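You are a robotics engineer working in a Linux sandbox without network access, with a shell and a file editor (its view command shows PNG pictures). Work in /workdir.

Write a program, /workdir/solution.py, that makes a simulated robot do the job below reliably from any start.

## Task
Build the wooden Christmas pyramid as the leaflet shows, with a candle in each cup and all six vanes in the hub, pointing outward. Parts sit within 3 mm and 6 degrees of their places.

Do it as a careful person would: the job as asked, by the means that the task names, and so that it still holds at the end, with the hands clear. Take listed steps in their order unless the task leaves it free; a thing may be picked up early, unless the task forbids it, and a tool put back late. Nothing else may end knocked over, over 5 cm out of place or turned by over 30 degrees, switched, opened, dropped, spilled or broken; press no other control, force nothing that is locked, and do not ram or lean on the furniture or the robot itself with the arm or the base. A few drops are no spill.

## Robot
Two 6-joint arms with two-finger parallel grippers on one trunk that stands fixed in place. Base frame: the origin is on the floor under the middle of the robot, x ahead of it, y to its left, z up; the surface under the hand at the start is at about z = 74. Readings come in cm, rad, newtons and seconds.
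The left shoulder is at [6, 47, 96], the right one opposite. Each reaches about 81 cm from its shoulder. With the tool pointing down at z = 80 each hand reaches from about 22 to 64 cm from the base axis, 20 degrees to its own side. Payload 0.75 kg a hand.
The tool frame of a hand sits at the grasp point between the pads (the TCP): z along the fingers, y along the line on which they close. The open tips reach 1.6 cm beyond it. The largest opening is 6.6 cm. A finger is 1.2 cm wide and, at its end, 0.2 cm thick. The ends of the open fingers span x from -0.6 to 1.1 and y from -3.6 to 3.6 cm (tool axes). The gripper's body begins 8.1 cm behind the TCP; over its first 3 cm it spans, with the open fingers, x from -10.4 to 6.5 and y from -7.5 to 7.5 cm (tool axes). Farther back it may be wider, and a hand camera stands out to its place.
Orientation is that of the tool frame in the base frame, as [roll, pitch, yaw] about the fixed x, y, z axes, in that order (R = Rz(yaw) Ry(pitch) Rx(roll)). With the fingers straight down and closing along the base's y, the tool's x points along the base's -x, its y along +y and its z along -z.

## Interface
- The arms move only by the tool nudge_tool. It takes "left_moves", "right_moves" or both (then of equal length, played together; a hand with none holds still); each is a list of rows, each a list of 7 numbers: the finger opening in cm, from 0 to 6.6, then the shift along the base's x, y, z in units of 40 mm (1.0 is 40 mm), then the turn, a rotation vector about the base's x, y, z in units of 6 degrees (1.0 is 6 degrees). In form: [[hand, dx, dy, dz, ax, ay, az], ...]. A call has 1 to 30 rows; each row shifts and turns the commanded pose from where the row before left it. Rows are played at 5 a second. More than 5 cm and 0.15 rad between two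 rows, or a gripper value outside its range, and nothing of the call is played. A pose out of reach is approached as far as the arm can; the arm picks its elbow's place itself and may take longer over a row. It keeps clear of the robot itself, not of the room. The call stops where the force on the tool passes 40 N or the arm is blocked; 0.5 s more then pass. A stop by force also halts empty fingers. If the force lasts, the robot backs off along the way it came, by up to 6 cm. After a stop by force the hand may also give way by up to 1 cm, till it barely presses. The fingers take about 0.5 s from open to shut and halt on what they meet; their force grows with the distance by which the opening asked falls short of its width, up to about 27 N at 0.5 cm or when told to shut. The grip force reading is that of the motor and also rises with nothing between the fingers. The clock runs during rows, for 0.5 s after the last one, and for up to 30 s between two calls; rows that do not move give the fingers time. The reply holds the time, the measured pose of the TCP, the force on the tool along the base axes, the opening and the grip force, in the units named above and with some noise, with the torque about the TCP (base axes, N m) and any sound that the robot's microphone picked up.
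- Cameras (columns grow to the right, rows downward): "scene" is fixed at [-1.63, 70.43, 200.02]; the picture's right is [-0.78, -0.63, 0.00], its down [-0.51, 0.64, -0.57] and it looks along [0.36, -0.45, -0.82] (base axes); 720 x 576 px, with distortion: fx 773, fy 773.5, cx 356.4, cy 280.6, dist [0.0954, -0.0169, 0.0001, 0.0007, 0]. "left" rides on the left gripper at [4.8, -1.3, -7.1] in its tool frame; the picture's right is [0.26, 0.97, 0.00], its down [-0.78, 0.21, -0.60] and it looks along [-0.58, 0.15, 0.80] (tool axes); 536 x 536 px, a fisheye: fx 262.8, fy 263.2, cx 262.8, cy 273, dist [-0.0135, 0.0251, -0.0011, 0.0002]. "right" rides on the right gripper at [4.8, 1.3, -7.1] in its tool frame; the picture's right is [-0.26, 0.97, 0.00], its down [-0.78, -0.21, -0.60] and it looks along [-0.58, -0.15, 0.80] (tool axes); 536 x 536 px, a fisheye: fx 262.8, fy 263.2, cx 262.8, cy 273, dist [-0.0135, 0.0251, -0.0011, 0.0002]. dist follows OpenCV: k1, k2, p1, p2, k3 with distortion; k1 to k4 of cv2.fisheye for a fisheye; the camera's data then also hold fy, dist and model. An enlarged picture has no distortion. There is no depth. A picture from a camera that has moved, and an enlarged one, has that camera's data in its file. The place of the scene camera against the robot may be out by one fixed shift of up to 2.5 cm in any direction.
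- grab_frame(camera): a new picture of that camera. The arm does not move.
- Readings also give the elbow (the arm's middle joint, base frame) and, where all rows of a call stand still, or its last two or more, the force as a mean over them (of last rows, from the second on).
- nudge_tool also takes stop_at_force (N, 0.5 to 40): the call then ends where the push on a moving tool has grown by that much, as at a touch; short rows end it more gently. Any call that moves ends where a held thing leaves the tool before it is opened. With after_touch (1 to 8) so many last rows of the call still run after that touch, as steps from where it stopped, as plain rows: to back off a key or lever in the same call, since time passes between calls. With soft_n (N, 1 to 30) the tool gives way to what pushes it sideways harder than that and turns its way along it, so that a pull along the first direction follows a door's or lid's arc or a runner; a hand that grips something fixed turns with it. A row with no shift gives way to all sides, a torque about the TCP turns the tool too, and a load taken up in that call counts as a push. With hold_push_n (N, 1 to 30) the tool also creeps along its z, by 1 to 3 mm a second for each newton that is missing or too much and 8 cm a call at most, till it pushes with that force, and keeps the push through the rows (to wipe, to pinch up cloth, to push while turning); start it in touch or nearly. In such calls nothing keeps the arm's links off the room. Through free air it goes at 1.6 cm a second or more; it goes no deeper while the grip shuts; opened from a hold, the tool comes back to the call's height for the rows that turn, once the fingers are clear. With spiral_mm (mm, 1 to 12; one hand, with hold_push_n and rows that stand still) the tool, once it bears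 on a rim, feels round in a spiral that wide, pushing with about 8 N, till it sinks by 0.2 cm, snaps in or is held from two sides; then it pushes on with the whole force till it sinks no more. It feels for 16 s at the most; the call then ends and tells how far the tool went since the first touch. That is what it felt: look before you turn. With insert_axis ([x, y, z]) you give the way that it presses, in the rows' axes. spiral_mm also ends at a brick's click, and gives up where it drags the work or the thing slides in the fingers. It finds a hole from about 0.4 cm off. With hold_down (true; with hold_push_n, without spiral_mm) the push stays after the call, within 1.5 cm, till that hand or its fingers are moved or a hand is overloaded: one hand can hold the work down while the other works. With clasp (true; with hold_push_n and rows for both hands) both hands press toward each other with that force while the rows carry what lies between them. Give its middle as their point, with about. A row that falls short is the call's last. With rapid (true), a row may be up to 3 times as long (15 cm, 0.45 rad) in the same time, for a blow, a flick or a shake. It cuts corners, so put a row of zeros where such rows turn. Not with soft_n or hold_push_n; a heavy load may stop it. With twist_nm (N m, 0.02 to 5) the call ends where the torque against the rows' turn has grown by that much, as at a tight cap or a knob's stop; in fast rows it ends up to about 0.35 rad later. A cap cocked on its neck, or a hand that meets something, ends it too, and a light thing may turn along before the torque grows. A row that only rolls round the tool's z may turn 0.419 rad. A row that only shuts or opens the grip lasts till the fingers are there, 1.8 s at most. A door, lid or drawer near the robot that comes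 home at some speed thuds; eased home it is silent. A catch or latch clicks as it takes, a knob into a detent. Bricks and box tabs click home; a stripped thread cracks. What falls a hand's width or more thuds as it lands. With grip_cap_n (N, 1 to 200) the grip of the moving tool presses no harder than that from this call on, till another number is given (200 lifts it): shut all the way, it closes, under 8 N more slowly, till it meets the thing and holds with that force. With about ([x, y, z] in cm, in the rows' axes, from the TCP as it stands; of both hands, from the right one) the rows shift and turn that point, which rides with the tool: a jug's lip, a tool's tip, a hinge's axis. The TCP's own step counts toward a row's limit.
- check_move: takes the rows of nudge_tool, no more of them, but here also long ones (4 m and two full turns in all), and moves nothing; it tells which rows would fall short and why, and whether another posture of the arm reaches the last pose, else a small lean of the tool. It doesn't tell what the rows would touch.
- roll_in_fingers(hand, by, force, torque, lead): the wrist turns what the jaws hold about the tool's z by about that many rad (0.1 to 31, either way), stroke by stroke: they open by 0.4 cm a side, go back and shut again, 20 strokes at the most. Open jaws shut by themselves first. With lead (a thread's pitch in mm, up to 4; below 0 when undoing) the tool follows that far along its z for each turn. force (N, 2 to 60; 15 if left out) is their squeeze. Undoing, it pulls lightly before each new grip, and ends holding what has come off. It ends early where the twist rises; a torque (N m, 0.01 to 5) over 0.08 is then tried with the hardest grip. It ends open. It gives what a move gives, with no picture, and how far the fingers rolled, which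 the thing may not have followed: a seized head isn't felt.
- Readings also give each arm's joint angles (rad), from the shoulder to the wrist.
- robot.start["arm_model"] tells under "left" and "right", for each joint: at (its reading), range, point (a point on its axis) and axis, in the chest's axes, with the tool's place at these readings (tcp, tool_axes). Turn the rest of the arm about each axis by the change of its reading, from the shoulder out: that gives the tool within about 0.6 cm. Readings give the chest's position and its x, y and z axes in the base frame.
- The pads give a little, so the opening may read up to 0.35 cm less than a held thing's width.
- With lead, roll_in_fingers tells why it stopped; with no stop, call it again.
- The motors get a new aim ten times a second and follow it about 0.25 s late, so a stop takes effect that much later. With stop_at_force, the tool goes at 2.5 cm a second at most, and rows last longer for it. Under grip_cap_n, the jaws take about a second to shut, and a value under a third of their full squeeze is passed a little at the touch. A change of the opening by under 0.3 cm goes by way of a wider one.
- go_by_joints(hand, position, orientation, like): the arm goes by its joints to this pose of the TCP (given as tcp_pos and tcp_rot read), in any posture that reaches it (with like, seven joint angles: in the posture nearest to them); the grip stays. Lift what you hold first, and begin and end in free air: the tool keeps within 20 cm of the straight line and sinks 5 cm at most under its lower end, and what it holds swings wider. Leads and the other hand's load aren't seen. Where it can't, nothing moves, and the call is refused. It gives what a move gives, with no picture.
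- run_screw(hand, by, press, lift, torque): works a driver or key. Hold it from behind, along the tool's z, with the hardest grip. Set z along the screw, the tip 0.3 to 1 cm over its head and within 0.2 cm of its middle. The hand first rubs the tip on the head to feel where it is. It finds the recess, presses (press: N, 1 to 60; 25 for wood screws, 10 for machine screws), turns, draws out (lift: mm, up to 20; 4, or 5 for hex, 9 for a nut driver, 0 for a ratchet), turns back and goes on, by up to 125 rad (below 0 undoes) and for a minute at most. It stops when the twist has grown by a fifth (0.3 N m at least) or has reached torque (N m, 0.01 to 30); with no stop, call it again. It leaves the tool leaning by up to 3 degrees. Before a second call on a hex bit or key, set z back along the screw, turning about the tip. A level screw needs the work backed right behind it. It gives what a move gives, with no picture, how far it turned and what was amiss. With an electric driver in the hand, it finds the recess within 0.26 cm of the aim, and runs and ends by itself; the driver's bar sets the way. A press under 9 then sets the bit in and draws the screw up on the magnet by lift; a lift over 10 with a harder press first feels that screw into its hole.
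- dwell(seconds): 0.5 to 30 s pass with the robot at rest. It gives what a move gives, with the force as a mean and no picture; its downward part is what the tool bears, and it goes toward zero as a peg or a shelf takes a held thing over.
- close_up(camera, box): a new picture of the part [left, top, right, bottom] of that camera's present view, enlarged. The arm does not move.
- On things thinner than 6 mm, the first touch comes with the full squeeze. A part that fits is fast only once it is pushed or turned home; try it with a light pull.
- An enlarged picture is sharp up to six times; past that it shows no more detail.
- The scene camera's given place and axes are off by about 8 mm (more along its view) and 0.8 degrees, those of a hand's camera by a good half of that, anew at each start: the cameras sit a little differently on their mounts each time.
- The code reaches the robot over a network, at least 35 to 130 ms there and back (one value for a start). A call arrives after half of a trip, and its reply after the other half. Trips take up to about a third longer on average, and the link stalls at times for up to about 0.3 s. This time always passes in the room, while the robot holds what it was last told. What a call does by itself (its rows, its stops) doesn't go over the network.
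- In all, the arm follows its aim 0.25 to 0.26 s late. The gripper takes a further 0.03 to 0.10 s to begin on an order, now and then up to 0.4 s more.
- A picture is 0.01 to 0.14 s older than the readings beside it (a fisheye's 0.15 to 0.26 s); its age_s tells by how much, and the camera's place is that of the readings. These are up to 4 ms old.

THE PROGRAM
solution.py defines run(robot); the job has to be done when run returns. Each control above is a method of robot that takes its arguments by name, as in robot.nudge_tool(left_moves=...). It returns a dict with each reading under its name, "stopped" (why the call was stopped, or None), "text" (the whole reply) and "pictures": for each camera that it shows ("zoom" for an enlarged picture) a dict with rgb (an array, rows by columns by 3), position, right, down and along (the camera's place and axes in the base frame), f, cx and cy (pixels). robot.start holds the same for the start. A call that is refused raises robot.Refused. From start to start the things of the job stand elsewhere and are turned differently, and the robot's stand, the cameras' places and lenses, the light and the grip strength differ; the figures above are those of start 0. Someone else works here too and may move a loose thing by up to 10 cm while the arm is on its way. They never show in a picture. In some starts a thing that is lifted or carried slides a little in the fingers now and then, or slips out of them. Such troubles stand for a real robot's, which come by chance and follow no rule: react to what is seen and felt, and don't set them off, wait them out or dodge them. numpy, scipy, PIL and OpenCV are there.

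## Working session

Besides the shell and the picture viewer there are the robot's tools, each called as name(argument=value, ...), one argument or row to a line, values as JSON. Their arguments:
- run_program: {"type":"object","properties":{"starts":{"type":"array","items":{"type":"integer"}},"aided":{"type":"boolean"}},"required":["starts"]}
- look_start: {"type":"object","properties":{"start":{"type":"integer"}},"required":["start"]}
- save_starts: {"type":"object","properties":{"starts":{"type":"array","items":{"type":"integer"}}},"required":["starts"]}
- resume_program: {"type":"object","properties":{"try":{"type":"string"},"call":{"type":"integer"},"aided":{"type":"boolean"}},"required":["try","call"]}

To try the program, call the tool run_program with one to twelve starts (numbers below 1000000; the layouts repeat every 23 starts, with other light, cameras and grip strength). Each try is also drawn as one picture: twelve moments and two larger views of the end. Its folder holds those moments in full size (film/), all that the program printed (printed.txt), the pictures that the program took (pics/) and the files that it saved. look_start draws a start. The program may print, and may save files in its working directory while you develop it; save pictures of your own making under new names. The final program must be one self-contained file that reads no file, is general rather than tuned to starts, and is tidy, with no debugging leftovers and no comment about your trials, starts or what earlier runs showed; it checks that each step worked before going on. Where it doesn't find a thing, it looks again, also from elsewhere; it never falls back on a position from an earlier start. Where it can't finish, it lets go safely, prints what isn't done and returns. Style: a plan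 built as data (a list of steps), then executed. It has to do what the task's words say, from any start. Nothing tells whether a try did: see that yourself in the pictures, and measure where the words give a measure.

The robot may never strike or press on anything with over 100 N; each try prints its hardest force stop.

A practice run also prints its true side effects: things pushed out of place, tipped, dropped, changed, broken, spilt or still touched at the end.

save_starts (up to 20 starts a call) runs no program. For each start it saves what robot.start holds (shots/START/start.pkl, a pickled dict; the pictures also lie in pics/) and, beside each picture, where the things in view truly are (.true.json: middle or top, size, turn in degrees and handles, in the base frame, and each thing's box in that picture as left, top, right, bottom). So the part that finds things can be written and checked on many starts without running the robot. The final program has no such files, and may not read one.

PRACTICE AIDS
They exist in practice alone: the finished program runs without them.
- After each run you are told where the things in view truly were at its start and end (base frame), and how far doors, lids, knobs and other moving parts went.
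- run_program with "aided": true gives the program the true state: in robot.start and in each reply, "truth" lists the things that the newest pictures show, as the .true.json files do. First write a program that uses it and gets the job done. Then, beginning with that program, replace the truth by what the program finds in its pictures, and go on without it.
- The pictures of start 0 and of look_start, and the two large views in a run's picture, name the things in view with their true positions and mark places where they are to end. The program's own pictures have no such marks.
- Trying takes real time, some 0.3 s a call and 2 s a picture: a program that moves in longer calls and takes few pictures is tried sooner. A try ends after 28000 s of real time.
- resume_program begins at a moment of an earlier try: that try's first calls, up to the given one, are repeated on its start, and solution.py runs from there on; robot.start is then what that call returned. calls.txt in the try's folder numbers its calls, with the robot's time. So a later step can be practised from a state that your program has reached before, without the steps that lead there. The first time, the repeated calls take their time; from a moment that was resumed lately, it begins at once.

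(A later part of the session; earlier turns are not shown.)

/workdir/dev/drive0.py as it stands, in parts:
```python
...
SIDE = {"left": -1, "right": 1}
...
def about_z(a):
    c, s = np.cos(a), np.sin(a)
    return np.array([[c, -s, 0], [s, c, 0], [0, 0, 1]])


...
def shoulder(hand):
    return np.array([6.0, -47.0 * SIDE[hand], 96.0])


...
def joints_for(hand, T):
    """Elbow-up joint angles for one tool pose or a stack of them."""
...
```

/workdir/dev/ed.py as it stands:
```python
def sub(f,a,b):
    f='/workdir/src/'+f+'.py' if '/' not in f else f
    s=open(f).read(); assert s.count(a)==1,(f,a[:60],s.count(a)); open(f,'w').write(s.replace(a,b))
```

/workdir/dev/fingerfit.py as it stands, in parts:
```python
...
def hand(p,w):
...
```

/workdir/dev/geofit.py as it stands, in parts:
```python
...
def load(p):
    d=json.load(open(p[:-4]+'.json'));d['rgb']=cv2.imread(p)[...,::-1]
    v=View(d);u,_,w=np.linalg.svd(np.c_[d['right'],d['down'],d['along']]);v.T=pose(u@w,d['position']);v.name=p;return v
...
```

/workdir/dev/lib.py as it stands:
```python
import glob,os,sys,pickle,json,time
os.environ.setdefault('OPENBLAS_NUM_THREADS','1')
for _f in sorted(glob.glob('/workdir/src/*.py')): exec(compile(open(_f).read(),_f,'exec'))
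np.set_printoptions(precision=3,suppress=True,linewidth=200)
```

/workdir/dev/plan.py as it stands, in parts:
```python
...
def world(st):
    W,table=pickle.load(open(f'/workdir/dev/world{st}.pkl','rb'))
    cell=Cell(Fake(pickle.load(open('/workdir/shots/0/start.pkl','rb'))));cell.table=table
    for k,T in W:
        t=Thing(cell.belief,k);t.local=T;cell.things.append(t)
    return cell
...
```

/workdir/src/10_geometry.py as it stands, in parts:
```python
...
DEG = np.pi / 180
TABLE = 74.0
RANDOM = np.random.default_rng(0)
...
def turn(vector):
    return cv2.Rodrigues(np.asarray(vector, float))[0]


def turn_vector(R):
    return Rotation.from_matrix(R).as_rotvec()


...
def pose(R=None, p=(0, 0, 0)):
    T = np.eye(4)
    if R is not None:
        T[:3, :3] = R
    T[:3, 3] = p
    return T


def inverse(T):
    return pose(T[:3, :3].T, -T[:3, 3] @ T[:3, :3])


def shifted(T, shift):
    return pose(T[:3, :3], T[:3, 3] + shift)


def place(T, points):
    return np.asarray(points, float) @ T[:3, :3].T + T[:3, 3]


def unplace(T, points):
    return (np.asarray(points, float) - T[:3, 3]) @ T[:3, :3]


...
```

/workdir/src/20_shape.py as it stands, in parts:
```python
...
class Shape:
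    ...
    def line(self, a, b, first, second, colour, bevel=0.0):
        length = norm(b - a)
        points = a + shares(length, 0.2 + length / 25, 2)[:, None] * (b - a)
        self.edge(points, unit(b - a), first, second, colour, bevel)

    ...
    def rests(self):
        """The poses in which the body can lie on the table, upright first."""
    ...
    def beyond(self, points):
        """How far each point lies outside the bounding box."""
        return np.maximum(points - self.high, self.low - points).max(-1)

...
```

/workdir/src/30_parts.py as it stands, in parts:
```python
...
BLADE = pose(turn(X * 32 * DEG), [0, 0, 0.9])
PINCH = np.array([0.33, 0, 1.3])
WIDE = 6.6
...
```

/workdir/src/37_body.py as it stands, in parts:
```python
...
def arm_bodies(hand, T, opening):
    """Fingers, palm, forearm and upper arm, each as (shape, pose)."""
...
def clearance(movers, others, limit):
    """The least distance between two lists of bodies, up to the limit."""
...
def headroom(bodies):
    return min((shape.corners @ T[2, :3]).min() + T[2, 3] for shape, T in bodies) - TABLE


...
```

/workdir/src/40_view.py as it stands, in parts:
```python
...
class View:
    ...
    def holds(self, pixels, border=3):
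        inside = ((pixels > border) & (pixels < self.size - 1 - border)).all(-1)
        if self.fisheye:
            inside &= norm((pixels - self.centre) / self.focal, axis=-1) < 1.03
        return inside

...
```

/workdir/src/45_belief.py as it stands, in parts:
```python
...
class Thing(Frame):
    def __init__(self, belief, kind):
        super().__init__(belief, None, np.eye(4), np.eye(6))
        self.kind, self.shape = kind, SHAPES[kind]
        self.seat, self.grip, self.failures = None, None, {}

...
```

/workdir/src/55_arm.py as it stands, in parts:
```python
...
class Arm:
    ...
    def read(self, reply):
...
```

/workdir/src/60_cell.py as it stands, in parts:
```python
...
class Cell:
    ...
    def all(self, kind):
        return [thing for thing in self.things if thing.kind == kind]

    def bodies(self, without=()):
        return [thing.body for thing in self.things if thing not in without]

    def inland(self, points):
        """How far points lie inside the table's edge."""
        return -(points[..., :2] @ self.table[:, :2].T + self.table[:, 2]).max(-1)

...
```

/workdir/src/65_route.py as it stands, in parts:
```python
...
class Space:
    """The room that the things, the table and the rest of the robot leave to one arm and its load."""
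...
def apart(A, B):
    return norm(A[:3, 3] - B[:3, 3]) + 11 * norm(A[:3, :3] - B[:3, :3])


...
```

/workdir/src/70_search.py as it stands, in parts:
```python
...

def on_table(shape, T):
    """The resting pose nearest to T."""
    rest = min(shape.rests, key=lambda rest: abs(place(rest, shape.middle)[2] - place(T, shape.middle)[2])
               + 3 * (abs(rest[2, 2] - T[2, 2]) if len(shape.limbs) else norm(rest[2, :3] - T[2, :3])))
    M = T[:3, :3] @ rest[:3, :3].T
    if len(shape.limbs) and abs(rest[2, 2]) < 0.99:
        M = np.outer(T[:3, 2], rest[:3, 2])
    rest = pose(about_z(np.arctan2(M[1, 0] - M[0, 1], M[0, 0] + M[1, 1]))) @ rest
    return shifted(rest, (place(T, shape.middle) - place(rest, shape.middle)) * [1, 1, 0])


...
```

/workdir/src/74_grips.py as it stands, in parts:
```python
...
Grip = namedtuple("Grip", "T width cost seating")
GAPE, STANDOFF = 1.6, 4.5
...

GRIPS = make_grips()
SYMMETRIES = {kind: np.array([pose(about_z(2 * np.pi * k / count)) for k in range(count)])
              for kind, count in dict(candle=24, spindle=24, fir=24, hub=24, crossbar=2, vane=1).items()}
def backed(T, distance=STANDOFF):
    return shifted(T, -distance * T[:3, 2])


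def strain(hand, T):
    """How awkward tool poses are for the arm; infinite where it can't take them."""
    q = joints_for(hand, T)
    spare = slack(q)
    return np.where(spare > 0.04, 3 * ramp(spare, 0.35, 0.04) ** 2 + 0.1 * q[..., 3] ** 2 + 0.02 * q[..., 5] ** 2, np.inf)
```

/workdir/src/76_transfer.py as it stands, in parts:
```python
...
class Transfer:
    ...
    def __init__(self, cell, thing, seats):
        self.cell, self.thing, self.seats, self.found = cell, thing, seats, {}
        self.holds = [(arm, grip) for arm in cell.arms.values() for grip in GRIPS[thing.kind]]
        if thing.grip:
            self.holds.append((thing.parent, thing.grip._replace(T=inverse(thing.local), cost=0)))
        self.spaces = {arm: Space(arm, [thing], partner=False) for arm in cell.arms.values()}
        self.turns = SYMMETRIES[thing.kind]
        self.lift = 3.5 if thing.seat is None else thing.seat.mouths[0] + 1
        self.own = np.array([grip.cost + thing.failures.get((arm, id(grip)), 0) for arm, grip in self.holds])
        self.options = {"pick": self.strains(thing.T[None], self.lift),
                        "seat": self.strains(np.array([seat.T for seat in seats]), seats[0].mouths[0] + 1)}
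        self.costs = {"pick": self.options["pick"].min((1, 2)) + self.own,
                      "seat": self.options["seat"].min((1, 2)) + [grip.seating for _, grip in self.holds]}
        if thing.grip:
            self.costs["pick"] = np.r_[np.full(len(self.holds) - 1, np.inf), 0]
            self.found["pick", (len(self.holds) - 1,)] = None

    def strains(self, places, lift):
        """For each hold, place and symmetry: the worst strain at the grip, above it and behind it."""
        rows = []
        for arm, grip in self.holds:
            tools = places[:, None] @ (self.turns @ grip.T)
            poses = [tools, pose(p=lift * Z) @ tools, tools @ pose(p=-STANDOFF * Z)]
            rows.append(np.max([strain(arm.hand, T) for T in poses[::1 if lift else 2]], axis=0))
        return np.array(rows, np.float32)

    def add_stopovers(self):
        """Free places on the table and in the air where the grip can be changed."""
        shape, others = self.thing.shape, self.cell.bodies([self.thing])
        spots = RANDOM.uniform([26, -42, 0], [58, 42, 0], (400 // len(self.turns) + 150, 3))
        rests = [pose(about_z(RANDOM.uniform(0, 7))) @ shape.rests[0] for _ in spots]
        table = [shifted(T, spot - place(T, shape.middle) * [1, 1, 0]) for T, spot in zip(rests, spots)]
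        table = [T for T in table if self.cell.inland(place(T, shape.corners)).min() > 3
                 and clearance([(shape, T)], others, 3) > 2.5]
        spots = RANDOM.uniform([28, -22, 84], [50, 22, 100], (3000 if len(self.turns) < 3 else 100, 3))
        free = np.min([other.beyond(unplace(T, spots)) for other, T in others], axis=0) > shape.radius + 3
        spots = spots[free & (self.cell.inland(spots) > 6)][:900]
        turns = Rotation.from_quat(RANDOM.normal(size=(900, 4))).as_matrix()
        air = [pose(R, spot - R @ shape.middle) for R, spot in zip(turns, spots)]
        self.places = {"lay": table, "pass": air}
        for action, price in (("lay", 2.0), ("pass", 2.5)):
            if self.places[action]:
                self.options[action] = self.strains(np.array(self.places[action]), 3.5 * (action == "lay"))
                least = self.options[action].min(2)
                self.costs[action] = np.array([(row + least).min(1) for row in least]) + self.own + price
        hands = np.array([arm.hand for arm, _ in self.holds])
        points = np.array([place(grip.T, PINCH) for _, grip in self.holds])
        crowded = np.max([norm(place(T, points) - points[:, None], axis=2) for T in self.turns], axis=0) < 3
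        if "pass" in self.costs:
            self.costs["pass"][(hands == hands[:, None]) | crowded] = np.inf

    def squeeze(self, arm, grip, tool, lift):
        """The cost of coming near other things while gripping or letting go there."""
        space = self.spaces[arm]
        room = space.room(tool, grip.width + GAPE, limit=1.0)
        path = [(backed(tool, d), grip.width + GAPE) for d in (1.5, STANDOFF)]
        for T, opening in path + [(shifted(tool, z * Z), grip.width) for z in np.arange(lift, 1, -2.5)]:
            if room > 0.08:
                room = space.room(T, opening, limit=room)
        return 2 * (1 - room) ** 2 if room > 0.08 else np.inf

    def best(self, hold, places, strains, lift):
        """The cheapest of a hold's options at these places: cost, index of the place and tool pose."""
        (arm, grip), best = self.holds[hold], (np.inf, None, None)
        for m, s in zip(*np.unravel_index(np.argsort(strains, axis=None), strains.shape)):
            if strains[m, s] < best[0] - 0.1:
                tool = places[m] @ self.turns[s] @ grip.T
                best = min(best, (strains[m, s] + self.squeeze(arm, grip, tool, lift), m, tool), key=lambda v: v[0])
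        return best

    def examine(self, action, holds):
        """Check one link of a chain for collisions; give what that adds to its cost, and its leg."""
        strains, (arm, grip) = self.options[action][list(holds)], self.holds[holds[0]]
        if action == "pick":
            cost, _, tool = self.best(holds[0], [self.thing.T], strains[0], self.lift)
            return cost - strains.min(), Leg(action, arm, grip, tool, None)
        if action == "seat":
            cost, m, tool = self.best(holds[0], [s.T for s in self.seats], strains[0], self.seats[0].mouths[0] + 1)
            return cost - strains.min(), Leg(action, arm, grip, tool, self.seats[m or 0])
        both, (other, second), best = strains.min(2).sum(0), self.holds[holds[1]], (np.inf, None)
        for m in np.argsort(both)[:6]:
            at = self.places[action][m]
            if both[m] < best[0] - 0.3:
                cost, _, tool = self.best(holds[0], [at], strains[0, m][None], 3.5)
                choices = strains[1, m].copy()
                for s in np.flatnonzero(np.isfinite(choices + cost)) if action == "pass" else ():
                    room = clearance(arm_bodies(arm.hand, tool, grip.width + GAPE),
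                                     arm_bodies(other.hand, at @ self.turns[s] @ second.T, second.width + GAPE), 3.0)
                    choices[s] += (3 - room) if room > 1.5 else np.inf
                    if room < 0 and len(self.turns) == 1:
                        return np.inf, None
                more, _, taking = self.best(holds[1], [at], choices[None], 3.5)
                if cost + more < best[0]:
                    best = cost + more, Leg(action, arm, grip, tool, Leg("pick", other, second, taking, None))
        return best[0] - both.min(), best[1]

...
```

```bash
cd /workdir; cat > /tmp/r.py <<'E'
exec(open('/workdir/dev/lib.py').read())
for s in range(23):
    seen={}
    for f in glob.glob(f'shots/{s}/pics/*.true.json'):
        d=json.load(open(f))
        for t in (d if isinstance(d,list) else d['things']): seen[t['name'],tuple(t['centre'])]=t
    o=[]
    for t in seen.values():
        if 'leaflet' in t['name'] or 'base' in t['name']: continue
        c=np.array(t['centre']);d=min([(shoulder(h)-c)[:2] for h in SIDE],key=norm)
        if norm(d)>59.5: o.append('%s %.0f/%.0f'%(t['name'].split()[-1][:4],norm(d),(np.arctan2(d[1],d[0])/DEG-t['yaw']+180)%360-180))
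    print(s,*o,end='; ')
E
python3 /tmp/r.py; python3 -c "
import pickle;a=pickle.load(open('/workdir/shots/0/start.pkl','rb'))['arm_model']['left'];print([j['range'] for j in a['joints']] if 'joints' in a else a)"
```

```text
0 cros 63/21; 1 fir 60/-120 cros 62/-32 hub 70/-144; 2 cros 71/-97 hub 71/-109 vane 65/-84; 3 vane 60/40; 4 hub 63/21; 5 cros 69/167; 6; 7 cros 61/-61 hub 60/-98; 8; 9 cros 69/-99 hub 63/-67; 10 hub 63/75; 11 cros 64/-94 vane 62/100; 12 cros 69/-152 vane 65/115; 13 spin 61/-164 cros 64/142 hub 61/177; 14 cros 60/53 hub 63/-58; 15 spin 64/-169 cros 68/-148; 16 fir 67/69 cros 63/150; 17 cros 62/-103 hub 67/41 vane 69/26; 18 cros 67/11 hub 60/0; 19 spin 61/-132 vane 62/83; 20 cros 66/63; 21; 22 cros 65/72 vane 64/-132; {'at': [0.88977, 0.21241, 0.0, 1.48318, 0.00227, 1.46695, 0.88418], 'range': [[-3.05433, 3.05433], [-1.81514, 1.22173], [0.0, 0.0], [0.03491, 3.10669], [-3.05433, 3.05433], [-1.8326, 2.19911], [-3.05433, 3.05433]], 'point': [[6.0, 47.0, -4.8], [6.0, 47.0, 0.0], [6.0, 47.0, 0.0], [13.64, 37.57, 28.07], [26.14, 22.15, 25.58], [32.38, 14.44, 24.34], [32.23, 14.59, 13.87]], 'axis': [[0.0, 0.0, -1.0], [0.777, 0.6295, 0.0], [0.0, 0.0, 0.0], [0.777, 0.6295, 0.0], [-0.6247, 0.7709, 0.1244], [0.7768, 0.6298, -0.0023], [0.0149, -0.0148, 0.9998]], 'slides': [False, False, False, False, False, False, False], 'tcp': [32.09, 14.73, 4.37], 'tool_axes': [[-0.9999, 0.0045, 0.0142], [0.0047, 0.9999, 0.0148], [-0.0141, 0.0148, -0.9998]]}
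```

```bash
cd /workdir; python3 - <<'E'
exec(open('dev/ed.py').read())
s=open('src/74_grips.py').read()
i=s.index("Grip = ");j=s.index("GRIPS = make")
s=s[:i]+'''Grip = namedtuple("Grip", "T skew width gape cost seating")
STANDOFF = 4.5


def fan(point, closing, along, tilts, width, cost=0.0, seating=0.0, skew=0 * X, gape=None):
    """Grips at one point of a part: the tool's pose in the part's axes, tilted about the closing line.

    On the table the jaws may come at the part turned by a skew (degrees), so that closing them turns it into line.
    """
    grips = []
    for tilt in tilts:
        z = turn(closing * tilt * DEG) @ along
        for y in (closing, -closing):
            R = np.c_[np.cross(y, z), y, z]
            T, skewed = (pose(M, point) @ pose(p=-PINCH) for M in (R, turn(skew * DEG) @ R))
            grips.append(Grip(T, inverse(T) @ skewed, width, gape or width + 1.6, cost + (tilt / 110) ** 2, seating))
    return grips


def make_grips():
    _, across, face = BLADE[:3, :3].T
    vane = fan([0.2, 0, 1.0], Y, -Z, range(-30, 61, 10), 1.2)
    bar = fan([2.5, 0, 0.85], Y, -Z, range(0, 73, 12), 2.6) + fan([5, 0, 0.85], Y, -Z, range(36, 73, 12), 2.6, 1)
    for way in (-1, 1):
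        bar += fan([3.2, 0, 0.6], Z, way * Y, range(-40, 41, 20), 1.2, 1)
        for skew, gape in ((25, 5.2), (46, WIDE)):
            bar += fan([1, 0, 0.85], Y, -Z, range(30, 71, 20), 2.6, skew / 15, np.inf, way * skew * Z, gape)
        vane += fan(place(BLADE, [6.6, 0.7 * way, 0]), -way * face, -way * across, range(-40, 81, 20), 0.26, 0, np.inf)
        vane += fan(place(BLADE, [6.7, 0, 0]), across, way * face, range(-40, 41, 20), 4.1, 1, np.inf)
    for skew in (22, 44, 62):
        vane += fan(place(BLADE, [6.6, -0.7, 0]), face, across, range(-40, 41, 20), 0.26, (skew / 40) ** 2, np.inf,
                    skew * X, 2.2 + skew / 35)
    return dict(
        candle=fan(5.2 * Z, Y, -Z, range(0, 91, 15), 1.4),
        spindle=fan(17.5 * Z, Y, -Z, range(0, 76, 15), 1.0) + fan(12.5 * Z, Y, -Z, range(45, 91, 15), 1.0),
        fir=fan(6.55 * Z, Y, -Z, range(30, 91, 10), 2.6) + fan(4.55 * Z, Y, -Z, range(0, 91, 15), 3.6, 0.2),
        hub=fan(3.7 * Z, Y, -Z, range(0, 71, 14), 2.2) + fan([3.0, 0, 1.1], Z, -X, (-25, 0, 25), 2.2, 6),
        crossbar=bar, vane=vane)


'''+s[j:]
open('src/74_grips.py','w').write(s)
s=open('src/76_transfer.py').read()
s=s.replace("grip.width + GAPE","grip.gape").replace("second.width + GAPE","second.gape")
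s=s.replace("self.strains(thing.T[None], self.lift)","self.strains(thing.T[None], self.lift, True)")
s=s.replace("def strains(self, places, lift):","def strains(self, places, lift, skewed=False):")
s=s.replace("(self.turns @ grip.T)","(self.turns @ (grip.T @ grip.skew if skewed else grip.T))")
s=s.replace('''                self.options[action] = self.strains(np.array(self.places[action]), 3.5 * (action == "lay"))
''','''                lying = action == "lay"
                self.options[action] = self.strains(np.array(self.places[action]), 3.5 * lying, lying)
''')
s=s.replace("def best(self, hold, places, strains, lift):","def best(self, hold, places, strains, lift, skewed=False):")
s=s.replace("tool = places[m] @ self.turns[s] @ grip.T\n","tool = places[m] @ self.turns[s] @ (grip.T @ grip.skew if skewed else grip.T)\n")
s=s.replace("strains[0], self.lift)","strains[0], self.lift, True)").replace("strains[0, m][None], 3.5)",'strains[0, m][None], 3.5, action == "lay")').replace("choices[None], 3.5)",'choices[None], 3.5, action == "lay")')
s=s.replace('''        if thing.grip:
            self.costs["pick"]''','''        if thing.parent or apart(thing.T, on_table(thing.shape, thing.T, 1)) > 3:
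            self.costs["pick"][[grip.skew.trace() < 3.99 for _, grip in self.holds]] = np.inf
        if thing.grip:
            self.costs["pick"]''')
open('src/76_transfer.py','w').write(s)
sub('70_search','''def on_table(shape, T):
    """The resting pose nearest to T."""
    rest = min(shape.rests,''','''def on_table(shape, T, choice=None):
    """The resting pose nearest to T, of the first so many."""
    rest = min(shape.rests[:choice],''')
sub('dev/plan.py',"""{'^' if l.tool[2,0]>0.1 else ''}\"""","""{'^' if l.tool[2,0]>0.1 else ''}\"+('~%.0f'%(norm(turn_vector(l.grip.skew[:3,:3]))/DEG) if l.action=='pick' and l.grip.skew.trace()<3.99 else '')""")
E
python3 dev/plan.py 4 0 1 2 3 > /tmp/a & python3 dev/plan.py 6 8 13 14 19 ; wait; cat /tmp/a
```

```text
6 [51. 13.] 101 11s hub 4.1 picR2.2/70 seaR2.2/70 | !![29. 13. 75.] pick 0.3 seat 0.3 n 520 | van inf  | !![ 28. -32.  75.] pick inf seat 0.3 n 41 | van inf 
8 [51. -3.] 90 12s cro 4.1 picL2.6/48 seaL2.6/48 | !![ 26. -35.  75.] pick inf seat 0.4 n 43 | van inf  | !![ 34. -45.  75.] pick 1.2 seat 0.8 n 756 | van inf 
13 [56. -1.] 106 7s can 8.4 picL1.4/2 layL1.4/0 seaR1.4/75 | !![ 36. -17.  75.] pick inf seat 0.8 n 35 | van inf  | van 12.5 picR0.26/51^ layR0.26/51^ pasR0.26/85^ seaL1.2/40 | van 10.8 picR0.26/51^ layR0.26/51^ pasR0.26/51 seaL1.2/40
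14 [40. 12.] 106 3s !![ 32. -46.  75.] pick inf seat 0.3 n 40 | van inf 
19 [57.  2.] 66 7s can 6.1 picL1.4/76 seaL1.4/75 | cro 4.2 picL2.6/36^ pasL2.6/62^ seaR2.6/48 | van 10.0 picL0.26/47^ layL0.26/46^ pasR0.26/34 seaL1.2/40 | !![ 67. -32.  75.] pick inf seat 0.8 n 20 | van inf 
4 [49.  3.] 91 24s can 2.7 picL1.4/1 layL1.4/0 seaR1.4/45^ | !![33. -9. 76.] pick 1.9 seat 0.4 n 1030 | van inf  | !![ 34. -24.  77.] pick 0.1 seat 0.5 n 1588 | van inf 
0 [51.  6.] 78 21s can 2.7 picL1.4/2 layL1.4/0 seaR1.4/45^ | cro 2.5 picL2.6/36^ seaL2.6/36^ | van 9.9 picR1.2/2 pasR1.2/53^ pasL0.26/67^ seaR1.2/40^ | van 7.2 picR0.26/51 pasR0.26/74 seaL1.2/20 | van 11.3 picR1.2/42^ pasR1.2/96^ pasL0.26/36 seaR1.2/40^
1 [53. 11.] 12 17s can 6.1 picL1.4/74 seaL1.4/75 | hub 4.0 picR2.2/70 seaR2.2/70 | !![ 43. -35.  75.] pick inf seat 0.3 n 23 | van inf  | !![ 47. -12.  75.] pick inf seat 0.0 n 22 | van inf  | !![34. 18. 75.] pick inf seat 0.4 n 39 | van inf  | !![36. -7. 76.] pick 0.3 seat 0.4 n 1490 | van inf  | !![ 33. -33.  75.] pick inf seat 0.4 n 45 | van inf 
2 [57. 16.] 93 4s can 5.0 picL1.4/75 seaL1.4/75 | !![76. 37. 75.] pick inf seat 0.1 n 0 | cro inf  | hub 12.7 picR2.2/42 pasR2.2/42 seaL2.2/90 | !![39. 13. 75.] pick inf seat 0.1 n 37 | van inf  | !![ 55. -14.  75.] pick inf seat 0.5 n 20 | van inf 
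3 [59. 12.] 77 8s can 3.6 picL1.4/60^ seaL1.4/60^ | can 6.5 picL1.4/75 seaL1.4/75 | cro 7.3 picL2.6/0 pasL2.6/48 seaR2.6/72 | hub 10.7 picR2.2/14 pasR2.2/28^ seaL2.2/90 | van 9.2 picL1.2/28^ pasL1.2/63 pasR0.26/79 seaL1.2/30 | !![ 44. -10.  77.] pick 0.2 seat 0.6 n 517 | van inf  | !![ 56. -13.  75.] pick inf seat 0.6 n 16 | van inf 
```

```bash
cd /workdir; python3 - <<'E'
exec(open('dev/ed.py').read())
s=open('src/74_grips.py').read()
i=s.index("Grip = ");j=s.index("    return dict(")
s=s[:i]+'''Grip = namedtuple("Grip", "T skew slant width gape cost seating")
STANDOFF = 4.5


def fan(point, closing, along, tilts, width, cost=0.0, seating=0.0, skew=0 * X, gape=None, slant=0 * X):
    """Grips at one point of a part: the tool's pose in the part's axes, tilted about the closing line.

    On the table the jaws may come at the part turned by a skew (degrees), so that closing turns it into line,
    and may set it down turned further by a slant, from which it rolls to rest.
    """
    grips = []
    for tilt in tilts:
        z = turn(closing * tilt * DEG) @ along
        for y in (closing, -closing):
            R = np.c_[np.cross(y, z), y, z]
            T, *turned = (pose(turn(v * DEG) @ R, point) @ pose(p=-PINCH) for v in (0 * X, skew, skew + slant))
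            grips.append(Grip(T, *inverse(T) @ turned, width, gape or width + 1.6, cost + (tilt / 110) ** 2, seating))
    return grips


def make_grips():
    _, across, face = BLADE[:3, :3].T
    vane = fan([0.2, 0, 1.0], Y, -Z, range(-30, 61, 10), 1.2, slant=35 * X)
    bar = fan([2.5, 0, 0.85], Y, -Z, range(0, 73, 12), 2.6) + fan([5, 0, 0.85], Y, -Z, range(36, 73, 12), 2.6, 1)
    for way in (-1, 1):
        bar += fan([3.2, 0, 0.6], Z, way * Y, range(-40, 41, 20), 1.2, 1)
        for skew, gape in ((25, 5.2), (46, WIDE)):
            bar += fan([1, 0, 0.85], Y, -Z, range(30, 71, 20), 2.6, skew / 15, np.inf, way * skew * Z, gape)
        vane += fan(place(BLADE, [6.6, 0.7 * way, 0]), -way * face, -way * across, range(-40, 81, 20), 0.26, 0, np.inf)
        vane += fan(place(BLADE, [6.7, 0, 0]), across, way * face, range(-40, 41, 20), 4.1, 1, np.inf,
                    slant=(25 if way < 0 else -70) * X)
    for skew in (22, 44, 62):
        vane += fan(place(BLADE, [6.6, -0.7, 0]), face, across, range(-40, 41, 20), 0.26, (skew / 40) ** 2, np.inf,
                    -skew * X, 2.2 + skew / 35)
'''+s[j:]
open('src/74_grips.py','w').write(s)
E
cat > src/76_transfer.py <<'E'
# ---------------------------------------------------------------- from where a part is to its seat

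Leg = namedtuple("Leg", "action arm grip tool taker")
LIFT = 3.5


class Transfer:
    """The cheapest chain of grips that takes a part to a seat, by way of the table or the other hand."""

    def __init__(self, cell, thing, seats):
        self.cell, self.thing, self.seats, self.found = cell, thing, seats, {}
        self.holds = [(arm, grip) for arm in cell.arms.values() for grip in GRIPS[thing.kind]]
        if thing.grip:
            self.holds.append((thing.parent, thing.grip._replace(T=inverse(thing.local))))
        self.spaces = {arm: Space(arm, [thing], partner=False) for arm in cell.arms.values()}
        self.turns = SYMMETRIES[thing.kind]
        self.own = np.array([grip.cost + sum(1.5 for hand, T in thing.failures if hand is arm and apart(T, grip.T) < 7)
                             for arm, grip in self.holds])
        self.places = {"pick": [thing.T], "seat": [seat.T for seat in seats]}
        self.lifts = {"pick": LIFT, "lay": LIFT, "pass": 0, "seat": seats[0].mouths[0] + 1}
        self.options = {action: self.strains(action, places) for action, places in self.places.items()}
        self.costs = {"pick": self.options["pick"].min((1, 2)) + self.own,
                      "seat": self.options["seat"].min((1, 2)) + [grip.seating for _, grip in self.holds]}
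        if thing.parent or apart(thing.T, on_table(thing.shape, thing.T, 1)) > 3:
            self.costs["pick"][[grip.skew.trace() < 3.99 for _, grip in self.holds]] = np.inf
        if thing.grip:
            self.costs["pick"] = np.r_[np.full(len(self.holds) - 1, np.inf), 0]
            self.found["pick", (len(self.holds) - 1,)], self.own[-1] = None, np.inf

    def tools(self, action, grip, places):
        """The tool's pose for each place and symmetry of the part."""
        extra = {"pick": grip.skew, "lay": grip.slant}.get(action, np.eye(4))
        tools = np.array(places)[:, None] @ (self.turns @ grip.T @ extra)
        if action == "lay":
            tools[..., 2, 3] -= headroom([(self.thing.shape, tools[0, 0] @ inverse(grip.T))])
        return tools

    def strains(self, action, places):
        """For each hold, place and symmetry: the worst strain at the grip, behind it and above it."""
        rows, lift = [], self.lifts[action]
        for arm, grip in self.holds:
            tools = self.tools(action, grip, places)
            poses = [tools, tools @ pose(p=-STANDOFF * Z)] + ([pose(p=lift * Z) @ tools] if lift else [])
            rows.append(strain(arm.hand, np.array(poses)).max(0))
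        return np.array(rows, np.float32)

    def add_stopovers(self):
        """Free places on the table and in the air where the grip can be changed."""
        shape, others = self.thing.shape, self.cell.bodies([self.thing])

        def free_spots(low, high, margin, count):
            spots = RANDOM.uniform(low, high, (20 * count, 3))
            room = np.min([other.beyond(unplace(T, spots)) for other, T in others] + [self.cell.inland(spots)], axis=0)
            return spots[np.argsort(-np.minimum(room, margin), kind="stable")[:count]]

        few, rest = len(self.turns) > 2, shape.rests[0]
        radius = norm((place(rest, shape.corners) - place(rest, shape.middle))[:, :2], axis=1).max()
        rest = shifted(rest, -place(rest, shape.middle) * [1, 1, 0])
        self.places["lay"] = [pose(about_z(RANDOM.uniform(0, 2 * np.pi)), spot * [1, 1, 0]) @ rest for spot in
                              free_spots([26, -45, TABLE], [58, 45, TABLE], radius + 2.5, 70 if few else 200)]
        self.places["pass"] = [pose(Rotation.from_quat(RANDOM.normal(size=4)).as_matrix(), spot) @ pose(p=-shape.middle)
                               for spot in free_spots([28, -22, 83], [50, 22, 100], radius + 3, 60 if few else 700)]
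        self.options.update({action: self.strains(action, self.places[action]) for action in ("lay", "pass")})
        self.options["again"] = self.strains("pick", self.places["lay"])
        for action, then, price in (("lay", "again", 2.0), ("pass", "pass", 2.5)):
            giving, taking = self.options[action].min(2), self.options[then].min(2)
            self.costs[action] = np.array([(row + taking).min(1) for row in giving]) + self.own + price
        hands = np.array([arm.hand for arm, _ in self.holds])
        points = np.array([place(grip.T, [PINCH, -9 * Z]) for _, grip in self.holds])
        roomy = np.any([(norm(place(T, points) - points[:, None], axis=3) > [3, 10]).all(2) for T in self.turns], axis=0)
        self.costs["pass"][(hands == hands[:, None]) | ~roomy | [grip.skew.trace() < 3.99 for _, grip in self.holds]] = np.inf

    def squeeze(self, action, arm, grip, tool):
        """The cost of coming near other things while gripping or letting go there."""
        path, room = [(backed(tool, d), grip.gape) for d in (0, 1.5, STANDOFF)], 1.0 if self.lifts[action] else 3.0
        wanted = room
        for T, opening in path + [(shifted(tool, z * Z), grip.width) for z in np.arange(self.lifts[action], 1, -2.5)]:
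            room = self.spaces[arm].room(T, opening, limit=room)
            if room < 0.08 + (wanted - 1) / 2:
                return np.inf
        return 2 * (1 - room / wanted) ** 2

    def best(self, action, hold, places, strains):
        """The cheapest of a hold's options at these places, as cost and leg."""
        (arm, grip), best = self.holds[hold], (np.inf, None)
        tools = self.tools(action, grip, places)
        for m, s in zip(*np.unravel_index(np.argsort(strains, axis=None), strains.shape)):
            if strains[m, s] < best[0] - 0.1:
                cost = strains[m, s] + self.squeeze(action, arm, grip, tools[m, s])
                if cost < best[0]:
                    best = cost, Leg(action, arm, grip, tools[m, s], self.seats[m] if action == "seat" else None)
        return best

    def examine(self, action, holds):
        """Check one link of a chain for collisions; give what that adds to its cost, and its leg."""
        first, places = self.options[action][holds[0]], self.places[action]
        if len(holds) == 1:
            cost, leg = self.best(action, holds[0], places, first)
            return cost - first.min(), leg
        second, (other, grip) = self.options["again" if action == "lay" else action][holds[1]], self.holds[holds[1]]
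        both, best = first.min(1) + second.min(1), (np.inf, None)
        for m in np.argsort(both)[:12]:
            if both[m] < best[0] - 1:
                cost, leg = self.best(action, holds[0], places[m:m + 1], first[m:m + 1])
                strains = second[m] + cost
                for s in np.flatnonzero(np.isfinite(strains)) if action == "pass" else ():
                    taker = arm_bodies(other.hand, places[m] @ self.turns[s] @ grip.T, grip.gape)
                    room = clearance(arm_bodies(leg.arm.hand, leg.tool, leg.grip.gape), taker, 2.5)
                    strains[s] += 2.5 - room if room > 1.0 else np.inf
                    if room < 0 and len(self.turns) == 1:
                        return np.inf, None
                cost, taking = self.best("pick" if action == "lay" else action, holds[1], places[m:m + 1], strains[None])
                if cost < best[0]:
                    best = cost, leg._replace(taker=taking)
        return best[0] - both.min(), best[1]

    def cheapest(self):
        """The cost and the links of the cheapest chain with two stopovers at the most."""
        totals, chains = self.costs["pick"], [[("pick", (k,))] for k in range(len(self.holds))]
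        actions, best = [action for action in ("lay", "pass") if action in self.costs], (np.inf, [])
        for _ in range(3 if actions else 1):
            k = int((totals + self.costs["seat"]).argmin())
            best = min(best, (totals[k] + self.costs["seat"][k], chains[k] + [("seat", (k,))]), key=lambda v: v[0])
            if actions:
                onward = np.vstack([totals[:, None] + self.costs[action] for action in actions])
                ways, origins = np.divmod(onward.argmin(0), len(totals))
                totals = onward.min(0)
                chains = [chains[i] + [(actions[w], (int(i), k))] for k, (w, i) in enumerate(zip(ways, origins))]
        return best

    def solve(self):
        """The total cost and the legs of the best chain that is free of collisions."""
        for _ in range(1000):
            cost, chain = self.cheapest()
            link = next((link for link in chain[-1:] + chain if link not in self.found), None)
            if cost > 3.5 and "lay" not in self.costs:
                self.add_stopovers()
            elif link:
                extra, self.found[link] = self.examine(*link)
                self.costs[link[0]][link[1]] += extra
            else:
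                return cost, [self.found[link] for link in chain if self.found[link]]
        return np.inf, []


E
sed -i 's/None, None, {}/None, None, []/' src/45_belief.py
python3 dev/plan.py 4 0 1 2 3 > /tmp/a & python3 dev/plan.py 6 8 13 14 19 ; wait; cat /tmp/a
```

```text
6 [51. 13.] 101 10s hub 3.5 picR2.2/28 layR2.2/28 seaL2.2/42
8 [51. -3.] 90 8s cro 4.1 picL2.6/48 seaL2.6/48 | van 7.1 picR1.2/13 layR1.2/45 pasR0.26/53 seaL1.2/30
13 [56. -1.] 106 8s can 8.1 picL1.4/28 layL1.4/30 seaR1.4/75
14 [40. 12.] 106 3s 
19 [57.  2.] 66 6s can 6.1 picL1.4/76 seaL1.4/75 | cro 4.2 picL2.6/24 pasL2.6/55 seaR2.6/48^ | van 8.3 picR0.26/23~62 pasR0.26/66^ seaL1.2/40
4 [49.  3.] 91 8s can 2.6 picL1.4/1 layL1.4/0 seaR1.4/45^ | van 7.8 picR4.1/8 layR4.1/21 pasR0.26/59 seaL1.2/30
0 [51.  6.] 78 9s can 2.7 picL1.4/2 layL1.4/0 seaR1.4/45^ | cro 2.5 picL2.6/36^ seaL2.6/36^
1 [53. 11.] 12 8s can 6.1 picL1.4/74 seaL1.4/75 | hub 4.0 picR2.2/70 seaR2.2/70 | !![ 43. -35.  75.] pick inf seat 0.2 n 21 | van inf 
2 [57. 16.] 93 26s can 5.0 picL1.4/75 seaL1.4/75 | !![76. 37. 75.] pick inf seat 0.1 n 0 | cro inf  | hub 5.8 picR2.2/42 layR2.2/42 seaL2.2/42 | van 8.0 picL0.26/27^~22 layL0.26/26^ pasR0.26/97^ seaL1.2/20
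3 [59. 12.] 77 5s can 3.6 picL1.4/60^ seaL1.4/60^ | can 6.5 picL1.4/75 seaL1.4/75 | cro 7.2 picL2.6/0 pasL2.6/47 seaR2.6/72^ | hub 3.0 picR2.2/28 layR2.2/28 seaL2.2/42
```

```bash
cd /workdir; cat > /tmp/r.py <<'E'
exec(open('/workdir/dev/plan.py').read().split("if __name__")[0])
c=world(2);t=c.all('crossbar')[0];print(t.T)
for g in GRIPS['crossbar']:
    if g.gape==WIDE:
        for s in SYMMETRIES['crossbar']:
            q=joints_for('left',t.T@s@g.T@g.skew)
            if q[2]>.3: print(q)
c=world(1)
for t in c.things[-8:]+c.all('rack'): print(t.kind,t.middle,np.arctan2(t.T[1,0],t.T[0,0])/DEG,t.T[2,:3])
E
python3 /tmp/r.py
```

```text
[[-0.01   1.    -0.    76.256]
 [-1.    -0.01  -0.    36.803]
 [-0.     0.     1.    74.   ]
 [ 0.     0.     0.     1.   ]]
[-0.041  1.283  0.646  0.928  0.773  1.777]
[-0.035  1.291  0.611  0.905  0.785 -1.331]
[-0.087  1.327  0.791  1.606  0.797  1.138]
[-0.084  1.316  0.792  1.597  0.794 -1.989]
candle [33.749 37.3   78.023] 105.73835159945823 [0.013 0.008 1.   ]
hub [64.292 -9.544 76.597] 116.5515711700748 [-0.001 -0.001  1.   ]
vane [ 43.063 -34.923  75.329] 84.66735255068266 [-0.093  0.526 -0.846]
vane [ 46.573 -12.184  75.053] 90.21641054642896 [ 0.089 -0.967  0.239]
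vane [ 56.951 -21.523  75.08 ] -178.67429859181146 [ 0.096 -0.967  0.236]
vane [34.051 18.434 75.067] -109.57670243145846 [ 0.093 -0.968  0.235]
vane [35.583 -7.036 76.076] -95.73708716759671 [ 0.062 -0.528  0.847]
vane [ 32.572 -33.199  75.049] -100.6422152536038 [ 0.088 -0.968  0.234]
rack [ 37.071 -21.894  75.301] -89.04993641046485 [0.002 0.001 1.   ]
```

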